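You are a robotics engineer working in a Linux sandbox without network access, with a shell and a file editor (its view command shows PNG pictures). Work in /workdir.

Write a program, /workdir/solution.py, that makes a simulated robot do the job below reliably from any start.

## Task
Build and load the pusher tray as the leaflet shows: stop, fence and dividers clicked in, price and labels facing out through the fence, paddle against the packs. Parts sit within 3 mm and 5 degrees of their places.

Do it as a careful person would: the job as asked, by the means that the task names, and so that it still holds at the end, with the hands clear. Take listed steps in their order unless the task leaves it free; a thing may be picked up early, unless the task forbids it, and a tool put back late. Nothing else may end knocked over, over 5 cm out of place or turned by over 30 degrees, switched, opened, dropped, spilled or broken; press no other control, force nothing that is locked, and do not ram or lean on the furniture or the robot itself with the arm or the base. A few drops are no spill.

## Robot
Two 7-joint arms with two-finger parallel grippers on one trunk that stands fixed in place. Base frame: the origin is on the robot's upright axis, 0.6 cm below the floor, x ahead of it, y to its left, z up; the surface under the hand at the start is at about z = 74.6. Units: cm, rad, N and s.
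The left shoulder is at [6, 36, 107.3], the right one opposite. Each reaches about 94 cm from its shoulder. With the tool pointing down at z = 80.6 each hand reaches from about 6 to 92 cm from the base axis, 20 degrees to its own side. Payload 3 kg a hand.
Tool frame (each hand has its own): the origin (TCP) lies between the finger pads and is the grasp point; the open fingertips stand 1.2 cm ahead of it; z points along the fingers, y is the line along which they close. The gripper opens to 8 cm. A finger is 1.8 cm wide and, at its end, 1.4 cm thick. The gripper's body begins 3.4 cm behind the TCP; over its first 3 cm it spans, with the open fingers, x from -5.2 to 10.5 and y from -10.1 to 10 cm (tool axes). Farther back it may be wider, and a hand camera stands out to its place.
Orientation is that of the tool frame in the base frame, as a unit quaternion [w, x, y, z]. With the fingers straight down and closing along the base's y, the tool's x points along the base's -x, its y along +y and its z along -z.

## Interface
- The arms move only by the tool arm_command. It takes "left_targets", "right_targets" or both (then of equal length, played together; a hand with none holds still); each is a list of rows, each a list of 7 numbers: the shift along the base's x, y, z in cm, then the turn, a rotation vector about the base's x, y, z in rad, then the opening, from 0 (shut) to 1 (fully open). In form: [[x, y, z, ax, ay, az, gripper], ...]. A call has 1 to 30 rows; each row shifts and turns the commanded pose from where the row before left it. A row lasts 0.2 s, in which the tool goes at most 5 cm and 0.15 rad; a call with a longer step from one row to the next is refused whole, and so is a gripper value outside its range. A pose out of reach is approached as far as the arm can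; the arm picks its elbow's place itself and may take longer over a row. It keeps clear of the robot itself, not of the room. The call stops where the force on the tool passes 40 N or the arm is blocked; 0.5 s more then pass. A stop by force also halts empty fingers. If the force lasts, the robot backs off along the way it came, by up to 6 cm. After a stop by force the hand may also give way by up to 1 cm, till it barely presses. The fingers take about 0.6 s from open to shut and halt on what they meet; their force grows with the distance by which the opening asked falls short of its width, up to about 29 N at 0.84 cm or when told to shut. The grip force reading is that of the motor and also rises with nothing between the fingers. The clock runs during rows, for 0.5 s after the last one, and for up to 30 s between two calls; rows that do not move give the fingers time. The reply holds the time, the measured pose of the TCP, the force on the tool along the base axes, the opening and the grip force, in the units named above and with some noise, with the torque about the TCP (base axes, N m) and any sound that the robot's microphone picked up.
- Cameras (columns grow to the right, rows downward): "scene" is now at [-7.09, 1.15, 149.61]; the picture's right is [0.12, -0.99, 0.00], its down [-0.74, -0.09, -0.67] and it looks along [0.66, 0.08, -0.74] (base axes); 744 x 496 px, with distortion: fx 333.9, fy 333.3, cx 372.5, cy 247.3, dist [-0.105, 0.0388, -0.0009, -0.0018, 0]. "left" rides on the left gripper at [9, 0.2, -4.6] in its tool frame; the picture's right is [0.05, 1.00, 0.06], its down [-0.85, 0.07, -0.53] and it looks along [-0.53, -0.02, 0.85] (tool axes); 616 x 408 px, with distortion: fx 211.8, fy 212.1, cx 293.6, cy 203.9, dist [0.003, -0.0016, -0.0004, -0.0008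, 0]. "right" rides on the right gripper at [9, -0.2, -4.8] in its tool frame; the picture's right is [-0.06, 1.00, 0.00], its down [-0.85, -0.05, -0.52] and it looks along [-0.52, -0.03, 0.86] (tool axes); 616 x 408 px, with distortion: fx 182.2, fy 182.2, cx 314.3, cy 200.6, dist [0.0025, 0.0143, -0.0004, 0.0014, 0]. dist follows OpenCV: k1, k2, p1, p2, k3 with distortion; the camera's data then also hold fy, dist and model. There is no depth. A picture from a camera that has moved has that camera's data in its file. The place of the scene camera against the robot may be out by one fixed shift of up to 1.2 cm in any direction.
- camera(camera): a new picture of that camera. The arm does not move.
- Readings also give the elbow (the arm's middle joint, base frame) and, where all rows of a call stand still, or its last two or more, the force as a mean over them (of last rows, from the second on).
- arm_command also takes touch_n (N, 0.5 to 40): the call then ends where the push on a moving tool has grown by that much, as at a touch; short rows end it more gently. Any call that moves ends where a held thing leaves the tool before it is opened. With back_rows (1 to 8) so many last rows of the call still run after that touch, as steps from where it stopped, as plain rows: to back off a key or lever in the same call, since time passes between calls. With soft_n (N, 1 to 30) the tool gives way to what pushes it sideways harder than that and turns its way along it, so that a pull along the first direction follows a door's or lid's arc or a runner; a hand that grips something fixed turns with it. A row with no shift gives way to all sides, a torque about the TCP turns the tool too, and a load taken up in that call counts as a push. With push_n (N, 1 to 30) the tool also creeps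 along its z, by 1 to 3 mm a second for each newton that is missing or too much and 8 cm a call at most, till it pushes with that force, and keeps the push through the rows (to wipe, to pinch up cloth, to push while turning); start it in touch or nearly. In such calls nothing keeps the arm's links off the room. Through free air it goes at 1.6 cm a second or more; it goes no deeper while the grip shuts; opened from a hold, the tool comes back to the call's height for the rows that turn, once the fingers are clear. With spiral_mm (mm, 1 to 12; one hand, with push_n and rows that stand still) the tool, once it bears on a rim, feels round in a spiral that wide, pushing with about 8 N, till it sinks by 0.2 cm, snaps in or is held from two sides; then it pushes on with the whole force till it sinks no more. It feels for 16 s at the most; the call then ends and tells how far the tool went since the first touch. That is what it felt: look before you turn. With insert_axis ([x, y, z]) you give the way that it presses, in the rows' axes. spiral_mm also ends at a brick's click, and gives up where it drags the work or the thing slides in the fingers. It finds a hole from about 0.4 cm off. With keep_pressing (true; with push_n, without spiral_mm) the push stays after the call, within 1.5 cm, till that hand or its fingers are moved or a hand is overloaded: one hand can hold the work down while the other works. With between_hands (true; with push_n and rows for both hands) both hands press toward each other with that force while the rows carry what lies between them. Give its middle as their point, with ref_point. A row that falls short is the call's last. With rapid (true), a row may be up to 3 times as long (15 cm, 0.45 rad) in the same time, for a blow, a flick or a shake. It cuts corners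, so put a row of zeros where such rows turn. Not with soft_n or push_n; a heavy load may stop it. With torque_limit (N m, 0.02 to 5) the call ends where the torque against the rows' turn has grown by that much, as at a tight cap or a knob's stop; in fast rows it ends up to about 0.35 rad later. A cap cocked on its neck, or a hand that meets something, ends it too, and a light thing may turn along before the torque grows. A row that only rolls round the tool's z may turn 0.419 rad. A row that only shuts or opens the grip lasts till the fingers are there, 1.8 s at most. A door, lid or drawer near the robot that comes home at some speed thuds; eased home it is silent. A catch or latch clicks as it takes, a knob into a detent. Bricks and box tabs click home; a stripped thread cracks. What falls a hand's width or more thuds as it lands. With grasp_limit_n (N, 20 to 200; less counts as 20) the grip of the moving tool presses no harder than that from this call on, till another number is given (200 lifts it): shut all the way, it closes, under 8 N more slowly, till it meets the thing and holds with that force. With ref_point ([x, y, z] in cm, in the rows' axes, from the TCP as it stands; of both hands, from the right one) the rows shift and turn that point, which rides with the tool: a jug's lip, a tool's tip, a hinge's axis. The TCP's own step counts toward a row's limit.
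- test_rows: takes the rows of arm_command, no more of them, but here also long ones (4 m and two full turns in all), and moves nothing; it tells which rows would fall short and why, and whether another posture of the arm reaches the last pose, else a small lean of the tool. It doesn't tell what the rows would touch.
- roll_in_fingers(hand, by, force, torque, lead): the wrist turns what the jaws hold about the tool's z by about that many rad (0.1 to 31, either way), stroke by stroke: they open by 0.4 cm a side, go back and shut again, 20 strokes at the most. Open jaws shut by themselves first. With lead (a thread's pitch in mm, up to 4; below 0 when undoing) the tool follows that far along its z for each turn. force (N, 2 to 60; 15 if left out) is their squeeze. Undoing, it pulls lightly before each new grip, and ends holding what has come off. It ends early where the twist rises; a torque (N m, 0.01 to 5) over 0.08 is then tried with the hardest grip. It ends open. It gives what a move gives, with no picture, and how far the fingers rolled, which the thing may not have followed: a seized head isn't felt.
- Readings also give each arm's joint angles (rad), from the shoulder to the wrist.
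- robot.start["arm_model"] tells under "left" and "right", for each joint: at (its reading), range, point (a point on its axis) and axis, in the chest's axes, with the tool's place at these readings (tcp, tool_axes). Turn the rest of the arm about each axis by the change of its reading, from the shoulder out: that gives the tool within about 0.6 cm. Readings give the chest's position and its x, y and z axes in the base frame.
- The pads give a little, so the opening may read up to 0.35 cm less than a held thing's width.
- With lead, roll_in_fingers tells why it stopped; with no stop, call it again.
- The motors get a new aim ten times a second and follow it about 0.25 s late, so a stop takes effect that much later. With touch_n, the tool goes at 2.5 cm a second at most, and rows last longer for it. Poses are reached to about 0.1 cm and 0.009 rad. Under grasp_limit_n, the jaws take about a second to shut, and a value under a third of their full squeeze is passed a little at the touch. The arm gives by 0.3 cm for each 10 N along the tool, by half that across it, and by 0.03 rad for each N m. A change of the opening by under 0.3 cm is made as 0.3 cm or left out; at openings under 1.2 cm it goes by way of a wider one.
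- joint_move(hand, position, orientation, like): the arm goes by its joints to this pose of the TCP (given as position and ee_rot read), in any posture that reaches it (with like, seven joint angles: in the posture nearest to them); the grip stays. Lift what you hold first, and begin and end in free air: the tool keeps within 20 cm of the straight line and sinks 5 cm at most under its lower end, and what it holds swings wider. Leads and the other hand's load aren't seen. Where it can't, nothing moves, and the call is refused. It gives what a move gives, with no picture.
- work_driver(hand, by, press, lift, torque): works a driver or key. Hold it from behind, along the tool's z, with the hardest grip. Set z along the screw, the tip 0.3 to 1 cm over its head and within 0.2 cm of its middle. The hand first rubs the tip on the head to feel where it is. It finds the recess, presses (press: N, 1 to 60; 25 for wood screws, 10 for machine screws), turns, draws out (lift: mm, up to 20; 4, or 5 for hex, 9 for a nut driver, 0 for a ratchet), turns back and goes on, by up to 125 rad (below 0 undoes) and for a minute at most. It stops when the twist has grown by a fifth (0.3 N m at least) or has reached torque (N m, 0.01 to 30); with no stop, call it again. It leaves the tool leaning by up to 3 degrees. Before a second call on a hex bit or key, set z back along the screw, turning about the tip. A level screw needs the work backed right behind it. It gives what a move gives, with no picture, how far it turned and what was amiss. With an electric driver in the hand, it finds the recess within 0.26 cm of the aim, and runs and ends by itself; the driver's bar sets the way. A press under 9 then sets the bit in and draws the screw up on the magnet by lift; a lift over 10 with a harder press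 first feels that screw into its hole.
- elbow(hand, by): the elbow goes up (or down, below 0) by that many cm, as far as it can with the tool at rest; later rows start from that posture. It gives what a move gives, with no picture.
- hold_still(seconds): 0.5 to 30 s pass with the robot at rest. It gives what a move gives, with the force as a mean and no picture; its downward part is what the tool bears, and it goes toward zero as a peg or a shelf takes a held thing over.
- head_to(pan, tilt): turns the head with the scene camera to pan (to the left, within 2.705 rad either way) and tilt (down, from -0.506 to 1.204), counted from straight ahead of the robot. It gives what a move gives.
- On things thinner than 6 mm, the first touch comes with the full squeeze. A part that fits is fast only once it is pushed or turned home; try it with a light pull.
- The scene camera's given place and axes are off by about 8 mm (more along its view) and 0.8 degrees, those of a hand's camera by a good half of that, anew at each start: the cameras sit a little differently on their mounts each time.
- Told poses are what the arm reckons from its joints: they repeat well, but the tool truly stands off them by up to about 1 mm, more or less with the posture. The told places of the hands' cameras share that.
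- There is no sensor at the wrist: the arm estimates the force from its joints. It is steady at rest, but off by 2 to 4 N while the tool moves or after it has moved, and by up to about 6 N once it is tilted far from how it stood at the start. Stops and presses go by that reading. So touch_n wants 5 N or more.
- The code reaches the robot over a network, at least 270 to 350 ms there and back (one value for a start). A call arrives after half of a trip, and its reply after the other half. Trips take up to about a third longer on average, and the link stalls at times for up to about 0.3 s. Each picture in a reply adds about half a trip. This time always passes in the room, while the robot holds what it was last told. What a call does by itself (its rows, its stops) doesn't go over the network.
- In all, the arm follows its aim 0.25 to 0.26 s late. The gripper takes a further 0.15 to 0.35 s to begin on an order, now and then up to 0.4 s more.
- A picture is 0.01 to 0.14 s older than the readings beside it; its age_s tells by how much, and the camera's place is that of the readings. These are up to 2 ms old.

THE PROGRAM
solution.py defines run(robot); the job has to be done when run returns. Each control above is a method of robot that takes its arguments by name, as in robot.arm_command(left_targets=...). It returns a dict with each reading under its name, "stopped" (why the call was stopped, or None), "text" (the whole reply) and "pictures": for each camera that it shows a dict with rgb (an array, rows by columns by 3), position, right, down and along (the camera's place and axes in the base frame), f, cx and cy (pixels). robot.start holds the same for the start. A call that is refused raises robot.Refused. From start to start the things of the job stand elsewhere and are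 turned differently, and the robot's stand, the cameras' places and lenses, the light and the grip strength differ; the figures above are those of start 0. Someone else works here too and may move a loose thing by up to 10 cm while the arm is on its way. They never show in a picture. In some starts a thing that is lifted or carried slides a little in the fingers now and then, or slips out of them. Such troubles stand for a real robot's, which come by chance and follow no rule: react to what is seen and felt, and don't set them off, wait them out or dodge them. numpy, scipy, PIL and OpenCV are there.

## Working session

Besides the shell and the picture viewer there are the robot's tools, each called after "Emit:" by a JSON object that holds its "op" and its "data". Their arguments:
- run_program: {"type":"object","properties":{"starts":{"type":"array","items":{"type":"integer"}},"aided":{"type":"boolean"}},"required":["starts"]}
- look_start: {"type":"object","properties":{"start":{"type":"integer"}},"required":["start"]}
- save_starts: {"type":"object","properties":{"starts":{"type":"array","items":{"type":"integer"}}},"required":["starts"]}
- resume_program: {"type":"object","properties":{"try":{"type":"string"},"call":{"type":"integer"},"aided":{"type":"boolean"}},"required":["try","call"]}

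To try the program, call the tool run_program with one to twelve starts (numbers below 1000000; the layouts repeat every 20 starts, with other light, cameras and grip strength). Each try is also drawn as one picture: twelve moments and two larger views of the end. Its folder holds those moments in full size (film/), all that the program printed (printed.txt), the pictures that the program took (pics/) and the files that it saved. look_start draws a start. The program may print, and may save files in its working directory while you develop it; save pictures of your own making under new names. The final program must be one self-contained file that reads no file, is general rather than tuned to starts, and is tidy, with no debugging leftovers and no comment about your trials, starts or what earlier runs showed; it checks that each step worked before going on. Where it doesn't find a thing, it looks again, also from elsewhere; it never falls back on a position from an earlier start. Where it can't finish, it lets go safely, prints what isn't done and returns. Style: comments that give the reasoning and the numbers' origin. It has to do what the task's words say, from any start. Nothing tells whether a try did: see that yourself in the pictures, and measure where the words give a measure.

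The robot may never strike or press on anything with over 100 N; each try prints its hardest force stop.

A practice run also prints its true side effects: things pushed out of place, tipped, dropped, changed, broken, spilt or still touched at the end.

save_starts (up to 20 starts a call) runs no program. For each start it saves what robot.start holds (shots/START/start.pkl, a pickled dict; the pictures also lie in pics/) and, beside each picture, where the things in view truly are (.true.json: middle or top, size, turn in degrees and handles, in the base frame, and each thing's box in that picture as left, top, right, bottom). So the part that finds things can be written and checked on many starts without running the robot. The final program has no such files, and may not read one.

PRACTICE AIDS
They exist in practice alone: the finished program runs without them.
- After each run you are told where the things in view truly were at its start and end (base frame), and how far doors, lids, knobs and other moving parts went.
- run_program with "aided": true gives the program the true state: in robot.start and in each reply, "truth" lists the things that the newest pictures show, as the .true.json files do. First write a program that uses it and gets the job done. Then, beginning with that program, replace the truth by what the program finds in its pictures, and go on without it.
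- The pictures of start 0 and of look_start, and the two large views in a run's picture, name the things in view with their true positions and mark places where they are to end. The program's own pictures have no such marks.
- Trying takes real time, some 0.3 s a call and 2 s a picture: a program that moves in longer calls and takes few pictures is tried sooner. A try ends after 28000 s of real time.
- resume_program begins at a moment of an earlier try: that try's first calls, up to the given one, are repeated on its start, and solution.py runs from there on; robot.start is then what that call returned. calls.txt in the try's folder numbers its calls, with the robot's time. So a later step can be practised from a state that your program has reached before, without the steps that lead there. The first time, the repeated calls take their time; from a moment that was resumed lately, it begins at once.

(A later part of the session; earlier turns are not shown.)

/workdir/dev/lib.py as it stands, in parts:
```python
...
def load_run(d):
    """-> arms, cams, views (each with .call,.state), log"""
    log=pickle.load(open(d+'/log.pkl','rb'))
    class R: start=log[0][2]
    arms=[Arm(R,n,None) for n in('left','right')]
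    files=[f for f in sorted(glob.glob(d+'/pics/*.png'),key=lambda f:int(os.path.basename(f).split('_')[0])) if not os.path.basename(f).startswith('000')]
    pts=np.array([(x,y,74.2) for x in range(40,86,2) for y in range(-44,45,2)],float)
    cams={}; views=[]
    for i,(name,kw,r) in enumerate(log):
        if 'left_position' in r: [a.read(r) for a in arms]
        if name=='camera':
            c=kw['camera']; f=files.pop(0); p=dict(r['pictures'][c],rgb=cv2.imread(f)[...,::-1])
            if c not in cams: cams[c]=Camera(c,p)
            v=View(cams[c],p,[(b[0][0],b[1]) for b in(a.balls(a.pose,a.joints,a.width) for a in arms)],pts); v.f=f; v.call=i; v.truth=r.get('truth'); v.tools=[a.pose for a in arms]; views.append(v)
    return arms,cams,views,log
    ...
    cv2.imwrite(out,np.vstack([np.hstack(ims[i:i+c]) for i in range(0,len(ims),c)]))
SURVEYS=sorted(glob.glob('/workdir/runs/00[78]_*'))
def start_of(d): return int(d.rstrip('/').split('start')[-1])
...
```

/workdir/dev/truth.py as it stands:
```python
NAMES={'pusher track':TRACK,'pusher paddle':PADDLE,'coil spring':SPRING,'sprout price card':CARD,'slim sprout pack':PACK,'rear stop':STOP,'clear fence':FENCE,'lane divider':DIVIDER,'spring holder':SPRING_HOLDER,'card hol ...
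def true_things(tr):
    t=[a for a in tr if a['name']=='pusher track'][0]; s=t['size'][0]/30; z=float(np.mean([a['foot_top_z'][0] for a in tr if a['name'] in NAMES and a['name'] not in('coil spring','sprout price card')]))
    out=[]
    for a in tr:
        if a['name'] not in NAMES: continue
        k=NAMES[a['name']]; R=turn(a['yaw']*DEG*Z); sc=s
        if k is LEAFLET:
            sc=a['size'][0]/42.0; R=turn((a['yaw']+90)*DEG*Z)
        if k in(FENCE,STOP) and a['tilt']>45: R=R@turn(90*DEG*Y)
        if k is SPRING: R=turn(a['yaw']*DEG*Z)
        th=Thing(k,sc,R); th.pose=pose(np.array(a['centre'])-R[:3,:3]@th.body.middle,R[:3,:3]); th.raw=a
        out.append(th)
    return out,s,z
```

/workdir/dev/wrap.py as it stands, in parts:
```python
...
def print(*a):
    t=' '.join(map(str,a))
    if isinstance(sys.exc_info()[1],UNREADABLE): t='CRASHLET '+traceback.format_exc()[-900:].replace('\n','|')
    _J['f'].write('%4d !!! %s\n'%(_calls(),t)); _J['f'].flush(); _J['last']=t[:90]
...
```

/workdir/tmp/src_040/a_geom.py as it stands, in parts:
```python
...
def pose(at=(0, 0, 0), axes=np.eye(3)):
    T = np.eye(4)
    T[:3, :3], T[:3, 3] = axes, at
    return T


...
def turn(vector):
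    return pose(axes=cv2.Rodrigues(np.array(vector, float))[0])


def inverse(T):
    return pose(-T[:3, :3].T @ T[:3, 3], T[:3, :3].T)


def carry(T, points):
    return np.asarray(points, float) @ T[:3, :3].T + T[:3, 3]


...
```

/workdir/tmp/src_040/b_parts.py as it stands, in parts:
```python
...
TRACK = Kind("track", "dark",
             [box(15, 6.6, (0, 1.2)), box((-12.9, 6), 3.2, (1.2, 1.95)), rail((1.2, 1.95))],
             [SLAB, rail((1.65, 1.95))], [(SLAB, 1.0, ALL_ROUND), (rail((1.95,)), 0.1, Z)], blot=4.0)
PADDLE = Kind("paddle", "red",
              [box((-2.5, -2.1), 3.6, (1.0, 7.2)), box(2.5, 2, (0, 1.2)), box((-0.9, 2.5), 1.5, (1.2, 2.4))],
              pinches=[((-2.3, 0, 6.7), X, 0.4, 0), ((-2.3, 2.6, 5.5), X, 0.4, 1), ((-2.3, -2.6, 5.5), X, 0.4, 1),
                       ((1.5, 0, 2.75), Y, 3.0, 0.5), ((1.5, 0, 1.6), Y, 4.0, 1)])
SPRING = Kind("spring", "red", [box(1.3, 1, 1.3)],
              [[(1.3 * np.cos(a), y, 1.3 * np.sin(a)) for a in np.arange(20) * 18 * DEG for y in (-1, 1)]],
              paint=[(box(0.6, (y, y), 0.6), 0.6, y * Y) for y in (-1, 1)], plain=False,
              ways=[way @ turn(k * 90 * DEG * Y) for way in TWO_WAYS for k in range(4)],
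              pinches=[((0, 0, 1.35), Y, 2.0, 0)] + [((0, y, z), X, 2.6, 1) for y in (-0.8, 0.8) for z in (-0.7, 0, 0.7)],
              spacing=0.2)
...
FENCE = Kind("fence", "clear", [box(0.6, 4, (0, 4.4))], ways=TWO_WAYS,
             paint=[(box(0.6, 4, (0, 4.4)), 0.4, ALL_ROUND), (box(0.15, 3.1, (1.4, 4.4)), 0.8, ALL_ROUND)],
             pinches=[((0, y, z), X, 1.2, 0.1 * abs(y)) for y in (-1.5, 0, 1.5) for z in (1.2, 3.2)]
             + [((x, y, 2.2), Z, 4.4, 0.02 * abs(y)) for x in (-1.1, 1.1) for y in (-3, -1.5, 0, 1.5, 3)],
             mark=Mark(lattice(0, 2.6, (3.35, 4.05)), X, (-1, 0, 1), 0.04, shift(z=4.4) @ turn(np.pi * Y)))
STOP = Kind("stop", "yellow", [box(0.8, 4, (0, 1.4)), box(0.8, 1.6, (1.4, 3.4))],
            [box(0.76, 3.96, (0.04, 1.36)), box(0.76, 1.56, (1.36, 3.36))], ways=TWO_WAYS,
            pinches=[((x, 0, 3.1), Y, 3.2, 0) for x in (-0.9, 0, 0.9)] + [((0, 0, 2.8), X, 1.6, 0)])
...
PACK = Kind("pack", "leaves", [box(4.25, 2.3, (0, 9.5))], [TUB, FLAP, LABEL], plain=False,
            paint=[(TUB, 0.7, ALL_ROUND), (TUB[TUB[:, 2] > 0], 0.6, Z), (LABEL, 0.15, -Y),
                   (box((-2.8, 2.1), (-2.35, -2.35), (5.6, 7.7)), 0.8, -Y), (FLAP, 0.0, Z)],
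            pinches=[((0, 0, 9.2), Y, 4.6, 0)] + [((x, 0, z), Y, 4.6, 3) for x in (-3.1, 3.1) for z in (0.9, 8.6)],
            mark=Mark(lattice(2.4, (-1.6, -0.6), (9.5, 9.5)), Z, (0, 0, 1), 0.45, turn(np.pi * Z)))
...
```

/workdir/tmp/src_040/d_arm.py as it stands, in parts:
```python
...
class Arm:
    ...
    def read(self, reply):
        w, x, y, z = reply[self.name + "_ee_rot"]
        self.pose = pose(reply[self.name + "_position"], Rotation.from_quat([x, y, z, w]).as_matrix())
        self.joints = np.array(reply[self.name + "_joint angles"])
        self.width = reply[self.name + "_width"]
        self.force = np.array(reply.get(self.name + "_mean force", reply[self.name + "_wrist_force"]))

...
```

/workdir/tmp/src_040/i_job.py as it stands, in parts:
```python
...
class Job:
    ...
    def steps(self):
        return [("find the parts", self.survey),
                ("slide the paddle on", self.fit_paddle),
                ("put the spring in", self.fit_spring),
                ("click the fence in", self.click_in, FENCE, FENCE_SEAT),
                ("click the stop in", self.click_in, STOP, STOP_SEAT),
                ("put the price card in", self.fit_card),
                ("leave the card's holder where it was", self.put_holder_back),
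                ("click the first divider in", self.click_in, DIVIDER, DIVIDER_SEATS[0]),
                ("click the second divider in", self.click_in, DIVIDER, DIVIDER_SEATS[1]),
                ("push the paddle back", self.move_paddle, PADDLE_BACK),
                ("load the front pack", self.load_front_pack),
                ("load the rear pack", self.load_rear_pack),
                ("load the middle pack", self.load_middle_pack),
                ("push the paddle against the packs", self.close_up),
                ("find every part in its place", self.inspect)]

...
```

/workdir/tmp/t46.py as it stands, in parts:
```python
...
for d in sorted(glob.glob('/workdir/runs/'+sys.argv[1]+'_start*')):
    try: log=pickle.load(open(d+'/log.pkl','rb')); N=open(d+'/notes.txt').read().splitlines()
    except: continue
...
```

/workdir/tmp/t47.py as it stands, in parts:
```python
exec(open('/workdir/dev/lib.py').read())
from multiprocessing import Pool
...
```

```bash
cd /workdir && cat src/d_arm.py | sed -n 100,237p; sed -n 1,75p src/f_plan.py
```

```text
        return T @ self.tool, np.stack(points, axis=1), np.stack(axes, axis=1)

    def postures(self, tools, joints=None):
        """Joint angles for tool poses, and how strained they are: elbow up, or nearest to those given.

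        The strain is near 0 in an easy posture, and infinite out of reach. It is 1 and more near a
        joint's end, a straight elbow, a straight wrist, the head's post or the other arm's foot.
        """
        tools = np.array(tools).reshape(-1, 4, 4)
        middle = (self.low + self.high) / 2
        upright = np.array([0, 0, 1, 0, 0.05, 0, 0]) * (joints is None)
        if joints is None:
            joints = np.tile([0, 0.3, 0, 2.0, 0, 0.85, middle[6]], (len(tools), 1))
            out = tools[:, :3, 3] - 20 * tools[:, :3, 2] - self.shoulder
            joints[:, 0] = np.arctan2(out[:, 1], out[:, 0]) * self.axes[0, 2]
            now, _, axes = self.forward(joints)
            twist = Rotation.from_matrix(tools[:, :3, :3] @ now[:, :3, :3].transpose(0, 2, 1)).as_quat()
            joints[:, 6] += 2 * np.arctan2((twist[:, :3] * axes[:, 6]).sum(axis=1), twist[:, 3])
        for bias in [0.03] * 7 + [0] * 5:
            now, points, axes = self.forward(joints)
            # 30 cm weigh as much as one radian.
            miss = np.c_[(tools - now)[:, :3, 3] / 30,
                         Rotation.from_matrix(tools[:, :3, :3] @ now[:, :3, :3].transpose(0, 2, 1)).as_rotvec()]
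            J = np.concatenate([np.cross(axes, now[:, None, :3, 3] - points) / 30, axes], axis=2)
            pull = bias * upright
            step = np.linalg.solve(J @ J.transpose(0, 2, 1) + np.diag(pull + 0.003 + bias),
                                   J @ miss[..., None] - (pull * joints)[..., None])[..., 0]
            joints = joints + step / np.maximum(1, abs(step).max(axis=1, keepdims=True) / 0.6)
            joints[:, 6] = (joints[:, 6] - middle[6] + np.pi) % (2 * np.pi) - np.pi + middle[6]
        spare = np.minimum(joints - self.low, self.high - joints).min(axis=1)
        posts = [(-12, 0), self.shoulder[:2] * [1, -1]]
        off_body = cdist(points[:, [3, 5], :2].reshape(-1, 2), posts).reshape(-1, 4).min(axis=1)
        nearness = [1.3 - spare / 0.4, 2.6 - joints[:, 3] / 0.4, 1 - joints[:, 5] / 0.35, (joints[:, 4] / 1.5) ** 2,
                    (27 - off_body) / 4]
        reached = (np.linalg.norm(miss, axis=1) < 0.004) & (spare > 0.06) & (off_body > 20)
        return joints, np.where(reached, (np.maximum(nearness, 0) ** 2).sum(axis=0), np.inf)

    def climb(self, tool, height, joints=None):
        """Tool poses and joint angles from that pose straight up to the height, or as far as the arm reaches."""
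        lift = max(height - tool[2, 3], 0)
        tools = [up(z, tool) for z in np.linspace(0, lift, 1 + int(np.ceil(lift / 2)))]
        joints, strain = self.postures(tools, None if joints is None else np.tile(joints, (len(tools), 1)))
        count = 1 + np.isfinite(strain[1:]).cumprod().sum()
        return tools[:count], joints[:count]

    def balls(self, tools, joints, width):
        """Centres (pose by ball) and radii of balls that fill the hand and the arm."""
        tools = np.reshape(tools, (-1, 4, 4))
        points = self.forward(np.reshape(joints, (-1, 7)))[1]
        behind_wrist = tools[:, :3, 3] - 20.7 * tools[:, :3, 2]
        centres, radii = [[part] for part in hand_balls(tools, width)]
        for a, b, count, radius in ((behind_wrist, points[:, 5], 3, 5.5), (points[:, 5], points[:, 3], 8, 8.0),
                                    (points[:, 3], points[:, 1], 5, 9.0)):
            centres.append(np.linspace(a, b, count, axis=1))
            radii.append(np.full(count, radius))
        return np.concatenate(centres, axis=1), np.concatenate(radii)

    def rows(self, poses, pace):
        rows, last = [], self.aim
        for goal in poses:
            step = step_between(last, goal)
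            length = max(np.linalg.norm(step[:3]) / ROW_CM, np.linalg.norm(step[3:]) / ROW_RAD)
            count = max(1, int(np.ceil(length / pace)))
            rows += [[*map(float, step / count), float(np.clip(self.opening / OPEN, 0, 1))]] * count
            last = goal
        return rows

    def can_follow(self, poses):
        """Ask the robot whether it reaches all along these poses."""
        try:
            reply = self.robot.test_rows(**{self.name + "_targets": self.rows(poses, np.inf)})
        except self.robot.Refused:
            return False
        return "every row is in reach" in reply["text"]

    def take_in(self, reply):
        """Note the reply to a move. Tells why the move stopped early, if it did."""
        self.listen(reply)
        if reply["stopped"]:
            self.aim = self.pose
            if "left the tool" in reply["stopped"]:     # the fingers are still closing on nothing
                self.listen(self.robot.hold_still(seconds=1.5))
        return reply["stopped"]

    def go(self, *poses, pace=1.0, **options):
        """Move through the poses at that share of full speed. Tells why it stopped early, if it did."""
        rows = self.rows(poses, pace)
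        for first in range(0, len(rows), ROWS):
            stopped = self.take_in(self.robot.arm_command(**{self.name + "_targets": rows[first:first + ROWS]}, **options))
            if stopped:
                return stopped
        self.aim = poses[-1]
        return None

    def swing(self, postures, goal):
        """Move by the joints through the postures, the last being the goal's. Tells why it stopped early, if it did.

        Rows would leave the posture to the arm, whose shoulder then drifts till it turns over.
        """
        for posture, tool in zip(postures, [*self.forward(postures)[0][:-1], goal]):
            orientation = np.roll(Rotation.from_matrix(tool[:3, :3]).as_quat(), 1)
            try:
                stopped = self.take_in(self.robot.joint_move(hand=self.name, position=tool[:3, 3].tolist(),
                                                             orientation=orientation.tolist(), like=posture.tolist()))
            except self.robot.Refused:
                note("refused", None, None, *tool[:3, 3])  # DEV
                stopped = self.go(*self.forward(np.linspace(self.joints, posture, 9))[0][1:-1], tool, pace=0.6)
            if stopped:
                return stopped
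            self.aim = tool
        return None

    def set_opening(self, opening, **options):
        self.opening = opening
        return self.go(self.aim, **options)

    def aim_for(self, goal):
        """What to command for that goal, given how far the tool now stands off its aim."""
        return stepped(self.aim, step_between(self.pose, goal))

    def settle(self, goal, within=0.03):
        """Take out the millimetre by which friction in the joints leaves the tool short of its aim."""
        for _ in range(5):
            distance, angle = apart(self.pose, goal)
            if max(distance, 8 * angle) < within or distance > 0.6:
                break
            self.go(stepped(self.aim, 0.8 * step_between(self.pose, goal)))

    def feel(self, goal, step=0.12, force=6):
        """Go toward the goal by that step a row, till something is touched. Tells whether it was."""
        for _ in range(4):
            before = self.pose
            if not self.go(goal, pace=step / ROW_CM, touch_n=force):
                return False
            # The force is only estimated, so a touch counts once the tool can't get on.
            if apart(before, self.pose)[0] < 0.1 or self.load and not self.holding():
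                break
        return True
# ---------------------------------------------------------------------------------------------
# Choosing grasps. A thing that lies on the wrong face, or within the wrong arm's reach, is set
# down on the way and taken anew; a pack that leaves the hand no room is set aside first.
# ---------------------------------------------------------------------------------------------

FINGERTIP = 1.2     # ahead of the TCP
SLACK = 0.6         # least room between open fingers and a thing, both sides together
BRUSHING = 0.6      # a hand that comes nearer than this to a pack might knock it over
RUN_UP = 0.5        # room between the fingertips and what they are about to push
DETOUR = 4.0        # cost of one more move; a barely usable grasp costs about as much

# grasp: the tool's pose in the thing's frame as it lies. hold: the thing's pose in the shut hand.
# taker: the move by which the other hand takes the thing over, if the place is in the air.
Move = collections.namedtuple("Move", "arm grasp hold width place final blockers taker", defaults=(None, False, [], None))


class Grasps:
    """Tool poses in a thing's frame, each with the width between the fingers and a cost."""

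    def __init__(self, rows):
        self.tools, self.widths, self.costs = map(np.array, zip(*rows))

    def move(self, arm, number, **more):
        return Move(arm, self.tools[number], inverse(self.tools[number]), self.widths[number])._replace(**more)


def pinches_of(thing):
    """Each pinch of the thing, from all round its closing axis, as far as the thing leaves room."""
    pad = np.array([(x, 0, z) for x in np.linspace(-0.8, 0.8, 7) for z in np.linspace(-0.4, 1.1, 7)])
    for point, axis, width, cost in thing.kind.pinches:
        width, ahead = width * thing.scale, np.roll(axis, 1)
        tools = [thing.sized(pose(point, np.c_[np.cross(y, ahead), y, ahead])) @ turn(angle * Y)
                 for y in (axis, -axis) for angle in np.arange(0, 360, 5) * DEG]
        # The hand has to stay clear of the thing's other parts even if it comes 2 mm off.
        centres, radii = hand_balls([T @ shift(x, 0, 0.15) for T in tools for x in (-0.15, 0.15)], width + 0.2)
        for tool, gap in zip(tools, (thing.body.gap(centres) - radii).reshape(len(tools), -1).min(axis=1)):
            covered = (thing.body.gap(carry(tool, pad + (width / 2 - 0.05) * Y)) < 0).mean() if gap > 0.03 else 0
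            if covered > 0.2:
                yield tool, width, cost + (1 - covered) ** 2


def presses_on(spot, angles=range(0, 360, 15), leans=range(-30, 31, 10)):
    """Poses of the shut hand with its fingertips on a spot, given as a pose whose z points out of the thing."""
    return Grasps((spot @ turn(angle * DEG * Z) @ DOWN @ turn(lean * DEG * Y) @ shift(0.8 * np.sign(lean), 0, -FINGERTIP),
                   0, abs(lean) / 8) for angle in angles for lean in leans)


def pushes_on(paddle, point):
    """Poses of the shut hand with its fingertips RUN_UP before or behind a point of the paddle."""
    spot, side = paddle.sized(pose(point)), np.sign(point[0])
    for lean, roll, way in itertools.product(np.arange(0, 41, 5) * DEG, np.arange(-20, 21, 5) * DEG, TWO_WAYS):
        # The two fingertips together are 1.8 cm long and 2.8 cm wide.
        tool = (spot @ shift(z=1.5 * abs(roll)) @ turn(roll * X) @ turn(side * lean * Y)
                @ shift(0.9 * side, 0, FINGERTIP) @ way @ DOWN)
        centres, radii = hand_balls(tool, 0)
        if (paddle.body.gap(centres) - radii - 0.2 * (radii > 1.2)).min() > -0.1:
            yield shift(side * RUN_UP) @ tool, 0, 12 * abs(roll)


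def grasp_costs(room, thing, grasps, places, movable=(), wanted=True, slant=0.4):
    """Cost of each grasp (place by arm by grasp) with the thing at each place; infinite where it can't be.

    slant is the sine of the angle by which the fingers may close off the level; at 1 the hand may point anywhere.
    """
    tools = np.reshape(places, (-1, 1, 4, 4)) @ grasps.tools
    costs = np.full((len(places), 2, len(grasps.tools)), np.inf)
    lean, off_level = np.arccos(np.clip(-tools[..., 2, 2], -1, 1)), abs(tools[..., 2, 1])
    place, grasp = np.nonzero(wanted & ((lean < 73 * DEG) & (off_level < slant) | (slant == 1)))
    centres, radii = hand_balls(tools[place, grasp], grasps.widths[grasp] + SLACK)
    over_table = (centres[..., 2] - radii).min(axis=1) - room.table
    usable = over_table > (-0.2 if thing.kind is DIVIDER else 0.1)     # beside a divider, the fingers feel for it
    gaps = np.zeros(len(place))
    others = room.besides(thing) if room.holder(thing) else room.things
    gaps[usable] = room.gaps_to([t for t in others if t not in (thing, *movable)], centres[usable], radii)
    usable &= gaps > 0.05
```

```bash
cd /workdir && cat > tmp/t50.py <<'E'
exec(open('/workdir/dev/lib.py').read())
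d=glob.glob('/workdir/runs/'+sys.argv[1].replace(':','_start'))[0]
log=[l for l in pickle.load(open(d+'/log.pkl','rb')) if l[0]!='test_rows']
n0=[int(l.split()[0]) for l in open(d+'/notes.txt') if 'STEP' in l and 'close_up' in l][0]
last={};prev=None
for i,(n,kw,r) in enumerate(log):
    by={}
    for a in r.get('truth') or []: by.setdefault(a['name'],[]).append(a)
    last.update(by)
    if i<n0: continue
    th,s,z=true_things([a for v in last.values() for a in v]); tr=[t for t in th if t.kind is TRACK][0]
    f,st=[[t for t in th if t.kind is k][0] for k in(FENCE,STOP)]
    v=st.middle-f.middle; T=pose(tr.pose[:3,3])@turn(np.arctan2(v[1],v[0])*Z)
    if i==n0: T0=T
    al=lambda t:carry(inverse(T0),t.pose[:3,3])[0]/s
    o='tr %.2f f %.2f st %.2f pad %.2f spr %.2f packs %s'%(al(tr),al(f),al(st),al([t for t in th if t.kind is PADDLE][0]),al([t for t in th if t.kind is SPRING][0]),np.sort([al(t) for t in th if t.kind is PACK]))
    a=''
    for h in('left','right'):
        if h+'_position' in r:
            p=carry(inverse(T0),np.array(r[h+'_position']))/s
            if p[2]<9: a='%s %s F%s %s'%(h,p,T0[:3,:3].T@r[h+'_wrist_force'],(r.get('stopped') or '')[:20])
    if o!=prev or a and n=='arm_command': print(i,o,a)
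    prev=o
E
python tmp/t50.py 040:218; python tmp/t50.py 040:217
```

```text
730 tr -0.00 f -13.86 st 11.81 pad 8.25 spr 8.95 packs [-10.89  -3.77   3.46] 
742 tr -0.00 f -13.86 st 11.81 pad 8.25 spr 8.95 packs [-10.89  -3.77   3.46] left [11.72  0.01  5.46] F[ 2.89 -1.13  1.5 ] stopped in row 20 (l
743 tr -0.00 f -13.86 st 11.81 pad 8.25 spr 8.95 packs [-10.89  -3.77   3.46] left [11.75  0.11  5.45] F[ 1.32 -2.38  2.2 ] 
744 tr -0.00 f -13.86 st 11.81 pad 5.90 spr 6.61 packs [-10.89  -3.77   1.13] left [8.83 0.16 5.29] F[ 2.96 -1.42  1.4 ] 
745 tr -0.00 f -13.86 st 11.81 pad 5.90 spr 6.61 packs [-10.89  -3.77   1.04] left [8.81 0.14 5.31] F[ 2.77 -0.03  1.2 ] 
746 tr -0.00 f -13.86 st 11.81 pad 5.81 spr 6.51 packs [-10.89  -3.77   1.04] left [8.84 0.11 5.32] F[2.66 0.46 1.2 ] 
749 tr -0.00 f -13.86 st 11.81 pad 4.38 spr 5.08 packs [-10.89  -5.08  -0.49] left [7.28 0.1  5.33] F[ 2.6  -0.68  1.7 ] 
752 tr -0.00 f -13.86 st 11.81 pad 3.97 spr 4.57 packs [-10.89  -5.49  -0.9 ] left [6.89 0.07 5.28] F[ 3.01 -1.21  1.3 ] 
755 tr -0.00 f -13.86 st 11.81 pad 3.97 spr 4.57 packs [-10.89  -5.49  -0.9 ] left [7.29 0.14 5.31] F[ 1.61 -0.38  2.  ] 
756 tr -0.00 f -13.86 st 11.81 pad 3.97 spr 4.57 packs [-10.89  -5.49  -0.9 ] left [7.29 0.1  7.33] F[ 2.01 -1.31  0.8 ] 
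773 tr -0.00 f -13.86 st 11.81 pad 3.97 spr 4.57 packs [-10.89  -5.49  -0.9 ] left [7.13 0.01 5.21] F[ 0.66 -3.13  0.8 ] 
774 tr -0.00 f -13.86 st 11.81 pad 3.97 spr 4.57 packs [-10.89  -5.49  -0.9 ] left [7.25 0.01 5.41] F[ 0.83 -2.48  0.8 ] 
775 tr -0.00 f -13.86 st 11.81 pad 3.97 spr 4.57 packs [-10.89  -5.49  -0.9 ] left [7.26 0.09 5.21] F[ 1.16 -2.62  1.1 ] 
776 tr -0.00 f -13.86 st 11.81 pad 3.97 spr 4.57 packs [-10.89  -5.49  -0.9 ] left [7.25 0.09 5.22] F[ 1.04 -2.54  0.8 ] 
777 tr -0.00 f -13.86 st 11.81 pad 3.97 spr 4.57 packs [-10.89  -5.49  -0.9 ] left [ 7.34 -0.02  5.32] F[ 1.64 -2.93  0.4 ] 
778 tr -0.00 f -13.86 st 11.81 pad 3.97 spr 4.57 packs [-10.89  -5.49  -0.9 ] left [7.31 0.11 5.25] F[ 1.3  -2.28 -0.1 ] 
779 tr -0.00 f -13.86 st 11.81 pad 3.15 spr 3.87 packs [-10.89  -6.22  -1.6 ] left [6.18 0.03 5.31] F[ 2.55 -2.43  1.7 ] 
780 tr -0.00 f -13.86 st 11.81 pad 3.15 spr 3.87 packs [-10.89  -6.22  -1.6 ] left [7.28 0.03 5.22] F[ 1.53 -1.93  1.3 ] 
781 tr -0.00 f -13.86 st 11.81 pad 3.15 spr 3.87 packs [-10.89  -6.22  -1.6 ] left [7.25 0.03 7.26] F[ 1.12 -1.91  1.3 ] 
665 tr 0.00 f -13.74 st 11.84 pad 8.49 spr 9.25 packs [-10.83  -3.55   3.68] 
677 tr 0.00 f -13.74 st 11.84 pad 8.49 spr 9.25 packs [-10.83  -3.55   3.68] left [12.08  0.    5.5 ] F[-1.12  1.68  2.8 ] 
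678 tr 0.00 f -13.74 st 11.84 pad 6.03 spr 6.69 packs [-10.83  -3.55   1.19] left [ 8.91 -0.06  5.46] F[0.99 2.29 2.4 ] 
680 tr 0.00 f -13.74 st 11.84 pad 6.03 spr 6.69 packs [-10.83  -3.55   1.09] left [ 8.92 -0.06  5.46] F[-0.31  0.44  0.4 ] 
683 tr 0.00 f -13.74 st 11.84 pad 4.41 spr 5.17 packs [-10.83  -5.05  -0.46] left [ 7.31 -0.03  5.48] F[ 1.49  1.49 -1.2 ] 
684 tr 0.00 f -13.74 st 11.84 pad 4.41 spr 5.07 packs [-10.83  -5.05  -0.46] 
686 tr 0.00 f -13.74 st 11.84 pad 3.98 spr 4.64 packs [-10.83  -5.58  -0.89] left [ 6.81 -0.07  5.52] F[ 1.88  0.76 -1.2 ] 
687 tr 0.00 f -13.74 st 11.84 pad 3.98 spr 4.64 packs [-10.83  -5.48  -0.89] 
689 tr 0.00 f -13.74 st 11.84 pad 3.98 spr 4.64 packs [-10.83  -5.48  -0.89] left [ 7.33 -0.05  5.53] F[-0.87  0.2  -0.1 ] 
690 tr 0.00 f -13.74 st 11.84 pad 3.98 spr 4.64 packs [-10.83  -5.48  -0.89] left [ 7.29 -0.02  7.66] F[-0.14  0.58 -0.4 ] 
704 tr 0.00 f -13.74 st 11.84 pad 3.98 spr 4.64 packs [-10.83  -5.48  -0.89] left [ 7.25 -0.04  5.46] F[0.95 0.74 1.7 ] 
705 tr 0.00 f -13.74 st 11.84 pad 3.98 spr 4.64 packs [-10.83  -5.48  -0.89] left [ 7.33 -0.1   5.54] F[ 0.83  0.4  -0.2 ] 
706 tr 0.00 f -13.74 st 11.84 pad 3.98 spr 4.64 packs [-10.83  -5.48  -0.89] left [ 7.28 -0.09  5.54] F[1.51 0.15 0.  ] 
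707 tr 0.00 f -13.74 st 11.84 pad 3.98 spr 4.64 packs [-10.83  -5.48  -0.89] left [ 7.28 -0.09  5.54] F[1.41 0.13 0.2 ] 
708 tr 0.00 f -13.74 st 11.84 pad 3.98 spr 4.64 packs [-10.83  -5.48  -0.89] left [ 7.3  -0.09  5.43] F[1.21 0.08 0.8 ] 
709 tr 0.00 f -13.74 st 11.84 pad 3.98 spr 4.64 packs [-10.83  -5.48  -0.89] left [7.28 0.02 5.56] F[ 1.24 -0.01 -0.2 ] 
710 tr 0.00 f -13.74 st 11.84 pad 3.24 spr 3.90 packs [-10.83  -6.24  -1.62] left [ 6.11 -0.11  5.46] F[3.16 0.96 0.1 ] 
711 tr 0.00 f -13.74 st 11.84 pad 3.24 spr 3.90 packs [-10.83  -6.24  -1.62] left [ 7.32 -0.06  5.55] F[-1.78  1.42  0.9 ] 
712 tr 0.00 f -13.74 st 11.84 pad 3.24 spr 3.90 packs [-10.83  -6.24  -1.62] left [ 7.35 -0.13  7.55] F[ 0.56  0.24 -0.4 ] 
```

```bash
cd /workdir && grep -il "mark\|magenta\|pink" tmp/*.py dev/*.py *.py 2>/dev/null | head -20; ls; ls runs/040_start218/film runs/040_start218; ls runs | cut -d_ -f1 | uniq -c | tr '\n' ' '; sed -n 60,112p src/b_parts.py
```

```text
tmp/e40.py
tmp/solution_035.py
tmp/t16.py
tmp/t18.py
dev/vis0.py
solution.py
__pycache__
all_truth.txt
dev
pics
runs
shots
solution.py
src
start0
tmp
runs/040_start218:
calls.txt
film
film.png
log.pkl
notes.txt
pics
printed.txt
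solution.py
states.pkl

runs/040_start218/film:
00_0s.png
01_36s.png
02_86s.png
03_176s.png
04_252s.png
05_395s.png
06_556s.png
07_855s.png
08_1003s.png
09_1177s.png
10_1460s.png
11_1691s.png
      1 002       1 003       1 004       1 005       2 007      12 008       2 009       1 010       6 011      10 012       2 013       3 014      12 015       1 016       2 017      11 018       6 019       1 020       1 021       1 022       1 023       1 024       1 025       1 026       1 027       1 028       1 029       1 030       1 031       1 032       6 033       1 034      10 035       3 036       1 037       1 038      11 039      10 040     return np.vstack([box(x, y - cut, z), box(x - cut, y, z)])


SLAB = box(14.98, 6.58, (0.2, 1.2))
TRACK = Kind("track", "dark",
             [box(15, 6.6, (0, 1.2)), box((-12.9, 6), 3.2, (1.2, 1.95)), rail((1.2, 1.95))],
             [SLAB, rail((1.65, 1.95))], [(SLAB, 1.0, ALL_ROUND), (rail((1.95,)), 0.1, Z)], blot=4.0)
PADDLE = Kind("paddle", "red",
              [box((-2.5, -2.1), 3.6, (1.0, 7.2)), box(2.5, 2, (0, 1.2)), box((-0.9, 2.5), 1.5, (1.2, 2.4))],
              pinches=[((-2.3, 0, 6.7), X, 0.4, 0), ((-2.3, 2.6, 5.5), X, 0.4, 1), ((-2.3, -2.6, 5.5), X, 0.4, 1),
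                       ((1.5, 0, 2.75), Y, 3.0, 0.5), ((1.5, 0, 1.6), Y, 4.0, 1)])
SPRING = Kind("spring", "red", [box(1.3, 1, 1.3)],
              [[(1.3 * np.cos(a), y, 1.3 * np.sin(a)) for a in np.arange(20) * 18 * DEG for y in (-1, 1)]],
              paint=[(box(0.6, (y, y), 0.6), 0.6, y * Y) for y in (-1, 1)], plain=False,
              ways=[way @ turn(k * 90 * DEG * Y) for way in TWO_WAYS for k in range(4)],
              pinches=[((0, 0, 1.35), Y, 2.0, 0)] + [((0, y, z), X, 2.6, 1) for y in (-0.8, 0.8) for z in (-0.7, 0, 0.7)],
              spacing=0.2)
# Round the card's slot the fence has two walls, and looks twice as blue.
FENCE = Kind("fence", "clear", [box(0.6, 4, (0, 4.4))], ways=TWO_WAYS,
             paint=[(box(0.6, 4, (0, 4.4)), 0.4, ALL_ROUND), (box(0.15, 3.1, (1.4, 4.4)), 0.8, ALL_ROUND)],
             pinches=[((0, y, z), X, 1.2, 0.1 * abs(y)) for y in (-1.5, 0, 1.5) for z in (1.2, 3.2)]
             + [((x, y, 2.2), Z, 4.4, 0.02 * abs(y)) for x in (-1.1, 1.1) for y in (-3, -1.5, 0, 1.5, 3)],
             mark=Mark(lattice(0, 2.6, (3.35, 4.05)), X, (-1, 0, 1), 0.04, shift(z=4.4) @ turn(np.pi * Y)))
STOP = Kind("stop", "yellow", [box(0.8, 4, (0, 1.4)), box(0.8, 1.6, (1.4, 3.4))],
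            [box(0.76, 3.96, (0.04, 1.36)), box(0.76, 1.56, (1.36, 3.36))], ways=TWO_WAYS,
            pinches=[((x, 0, 3.1), Y, 3.2, 0) for x in (-0.9, 0, 0.9)] + [((0, 0, 2.8), X, 1.6, 0)])
# The side with the price has a green band along its top; the back is blank.
CARD = Kind("price card", "green", [box(3, 0.1, (0, 5.4))], plain=False,
            paint=[(box(2.9, (-0.1, -0.1), (3.9, 5.3)), 0.6, -Y)], pinches=[((0, 0, 4.7), Y, 0.2, 0)],
            mark=Mark(lattice(2.6, 0, (4.15, 5.15)), -Y, (-1, 1, 0), 0.12, turn(np.pi * Z)))
DIVIDER = Kind("divider", "green",
               [box(11.5, 0.6, (0, 0.8)), box(8.6, 0.3, (4.5, 5.4)),
                np.vstack([box(11, 0.2, (0.8, 1)), box(10, 0.2, (1, 4.6)), box(9.2, 0.2, (1, 5.3))])],
               ways=TWO_WAYS, spacing=0.4, pinches=[((x, 0, 5.1), Y, 0.6, 0.2 * abs(x)) for x in (-6, -3, 0, 3, 6)]
               + [((x, y, 2.7), Z, 5.4, 0.1 * abs(x)) for x in (-7.5, -5, 5, 7.5) for y in (-1.1, 1.1)])
# A pack is a tub of leaves with a flange. Its label hangs from a white flap on the lid.
PACK_TAPER = 0.5    # it is so much thinner at its foot than at its top
TUB = rounded(3.5, 1.65, 0.5, (0, 9.4))
FLAP, LABEL = box((-3.65, 2.9), (-2.4, 0.15), (9.45, 9.5)), box((-3.65, 2.9), (-2.35, -2.3), (1.4, 9.45))
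PACK = Kind("pack", "leaves", [box(4.25, 2.3, (0, 9.5))], [TUB, FLAP, LABEL], plain=False,
            paint=[(TUB, 0.7, ALL_ROUND), (TUB[TUB[:, 2] > 0], 0.6, Z), (LABEL, 0.15, -Y),
                   (box((-2.8, 2.1), (-2.35, -2.35), (5.6, 7.7)), 0.8, -Y), (FLAP, 0.0, Z)],
            pinches=[((0, 0, 9.2), Y, 4.6, 0)] + [((x, 0, z), Y, 4.6, 3) for x in (-3.1, 3.1) for z in (0.9, 8.6)],
            mark=Mark(lattice(2.4, (-1.6, -0.6), (9.5, 9.5)), Z, (0, 0, 1), 0.45, turn(np.pi * Z)))
SPRING_HOLDER = Kind("spring holder", "blue", [box(6, 2.2, (0, 1.6))], ways=TWO_WAYS)
CARD_HOLDER = Kind("card holder", "blue", [box(4.5, 2, (0, 1.6))],
                   pinches=[((x, 0, 1.7), Y, 4.0, 0) for x in (-4, -3, 3, 4)])
# The leaflet leans back by 30 degrees from the middle of its lower edge. Its nine drawings are
# given as (y, z, half width, half height, darkness).
LEANING = turn(30 * DEG * Y)
PAGE = carry(LEANING, box((0, 0.2), 20.6, (0.1, 31.2)))
DRAWINGS = [(12.7, 22.7, 4.5, 1.7, 1.0), (0.5, 22.7, 3.9, 1.6, 0.5), (-13.5, 21, 4.9, 1.6, 0.45),
            (13, 13, 3.9, 1.6, 0.45), (-1.9, 12.7, 3.5, 1.6, 0.45), (-12.7, 13.8, 3.2, 2.4, 0.7),
```

```bash
cd /workdir; cat dev/truth.py
```

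```text
NAMES={'pusher track':TRACK,'pusher paddle':PADDLE,'coil spring':SPRING,'sprout price card':CARD,'slim sprout pack':PACK,'rear stop':STOP,'clear fence':FENCE,'lane divider':DIVIDER,'spring holder':SPRING_HOLDER,'card holder':CARD_HOLDER,'leaflet':LEAFLET}
def true_things(tr):
    t=[a for a in tr if a['name']=='pusher track'][0]; s=t['size'][0]/30; z=float(np.mean([a['foot_top_z'][0] for a in tr if a['name'] in NAMES and a['name'] not in('coil spring','sprout price card')]))
    out=[]
    for a in tr:
        if a['name'] not in NAMES: continue
        k=NAMES[a['name']]; R=turn(a['yaw']*DEG*Z); sc=s
        if k is LEAFLET:
            sc=a['size'][0]/42.0; R=turn((a['yaw']+90)*DEG*Z)
        if k in(FENCE,STOP) and a['tilt']>45: R=R@turn(90*DEG*Y)
        if k is SPRING: R=turn(a['yaw']*DEG*Z)
        th=Thing(k,sc,R); th.pose=pose(np.array(a['centre'])-R[:3,:3]@th.body.middle,R[:3,:3]); th.raw=a
        out.append(th)
    return out,s,z
```

View /workdir/start0/pics/000_scene.png

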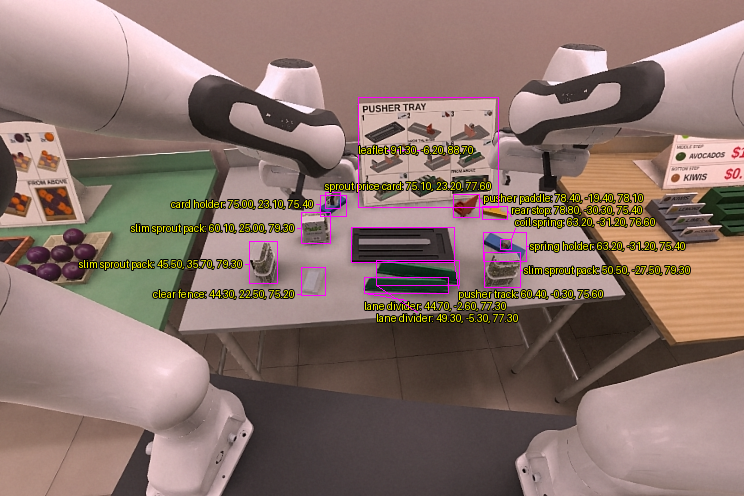

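```bash
cd /workdir && cat > tmp/t51.py <<'E'
exec(open('/workdir/dev/lib.py').read())
E=[]
for d in sorted(sum([glob.glob('/workdir/runs/'+a+'_*') for a in sys.argv[1:]],[])):
    log=pickle.load(open(d+'/log.pkl','rb')); last={}
    for n,kw,r in log:
        by={}
        for a in r.get('truth') or []: by.setdefault(a['name'],[]).append(a)
        last.update(by)
    if 'pusher track' not in last: continue
    th,s,z=true_things([a for v in last.values() for a in v]); tr=[t for t in th if t.kind is TRACK][0]
    f,st=[[t for t in th if t.kind is k][0] for k in(FENCE,STOP)]
    v=st.middle-f.middle; T=pose(tr.pose[:3,3])@turn(np.arctan2(v[1],v[0])*Z)
    al=lambda t:carry(inverse(T),t.pose[:3,3])[0]/s
    z0=np.mean([0,al(f)+13.8,al(st)-11.8])
    tp=al([t for t in th if t.kind is PADDLE][0])-z0; tk=np.sort([al(t) for t in th if t.kind is PACK])-z0
    S=pickle.load(open(d+'/states.pkl','rb'))[-1][4]['things']; T=S[0][2]; sm=S[0][1]
    mp=[carry(inverse(T),p[:3,3])[0]/sm for k,sc,p,b in S if k=='paddle'][0]; mk=np.sort([carry(inverse(T),p[:3,3])[0]/sm for k,sc,p,b in S if k=='pack'])
    if abs(tk[-1]+1.3)<1 and abs(tk[0]+10.8)<1:
        print(d[-12:],'s %.3f %.3f pad %.2f %.2f'%(s,sm,tp,mp),tk,mk); E.append(np.r_[mp-tp,mk-tk,tp-tk[2],tk[2]-tk[1]])
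print(np.mean(E,0),np.std(E,0))
E
python tmp/t51.py 039 040
```

```text
039_start204 s 1.073 1.075 pad 3.41 3.34 [-10.87  -5.98  -1.38] [-10.81  -5.96  -1.39]
039_start210 s 0.953 0.952 pad 3.47 3.35 [-10.83  -6.    -1.38] [-10.85  -6.06  -1.4 ]
039_start211 s 1.040 1.040 pad 3.50 3.42 [-10.88  -5.91  -1.29] [-10.84  -5.88  -1.24]
039_start212 s 0.987 0.986 pad 3.42 3.39 [-10.77  -5.9   -1.34] [-10.89  -5.97  -1.31]
039_start213 s 0.943 0.941 pad 3.16 3.11 [-10.79  -6.3   -1.64] [-10.86  -6.03  -1.43]
039_start214 s 1.040 1.039 pad 3.38 3.31 [-10.89  -5.97  -1.44] [-10.88  -5.99  -1.42]
039_start215 s 1.063 1.064 pad 3.38 3.30 [-10.86  -6.    -1.45] [-10.86  -6.02  -1.45]
039_start216 s 0.993 0.993 pad 3.43 3.34 [-10.89  -6.02  -1.39] [-10.86  -5.92  -1.36]
039_start219 s 1.053 1.054 pad 3.44 3.45 [-10.88  -5.91  -1.33] [-10.91  -5.88  -1.3 ]
040_start213 s 0.943 0.941 pad 3.40 3.40 [-10.82  -6.09  -1.46] [-10.94  -6.2   -1.56]
040_start217 s 0.957 0.958 pad 3.21 3.19 [-10.86  -6.27  -1.65] [-10.93  -6.29  -1.63]
040_start218 s 1.003 1.005 pad 3.16 3.23 [-10.87  -6.2   -1.58] [-10.91  -5.99  -1.53]
040_start220 s 0.983 0.982 pad 3.40 3.31 [-10.84  -6.02  -1.43] [-10.97  -6.04  -1.41]
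040_start221 s 0.973 0.975 pad 3.45 3.39 [-10.77  -6.02  -1.33] [-10.84  -5.98  -1.39]
040_start222 s 0.980 0.978 pad 3.37 3.34 [-10.86  -6.02  -1.38] [-10.91  -6.08  -1.44]
040_start223 s 1.070 1.071 pad 3.29 3.28 [-10.82  -6.09  -1.51] [-10.75  -6.07  -1.48]
040_start224 s 1.073 1.074 pad 3.35 3.37 [-10.92  -6.11  -1.44] [-10.92  -6.08  -1.43]
040_start225 s 1.017 1.016 pad 3.31 3.28 [-10.93  -6.07  -1.49] [-10.94  -6.12  -1.48]
040_start226 s 1.067 1.067 pad 3.26 3.22 [-10.9   -6.14  -1.5 ] [-10.93  -6.25  -1.52]
[-0.04 -0.03  0.01  0.01  4.8   4.61] [0.04 0.06 0.1  0.06 0.04 0.04]
```

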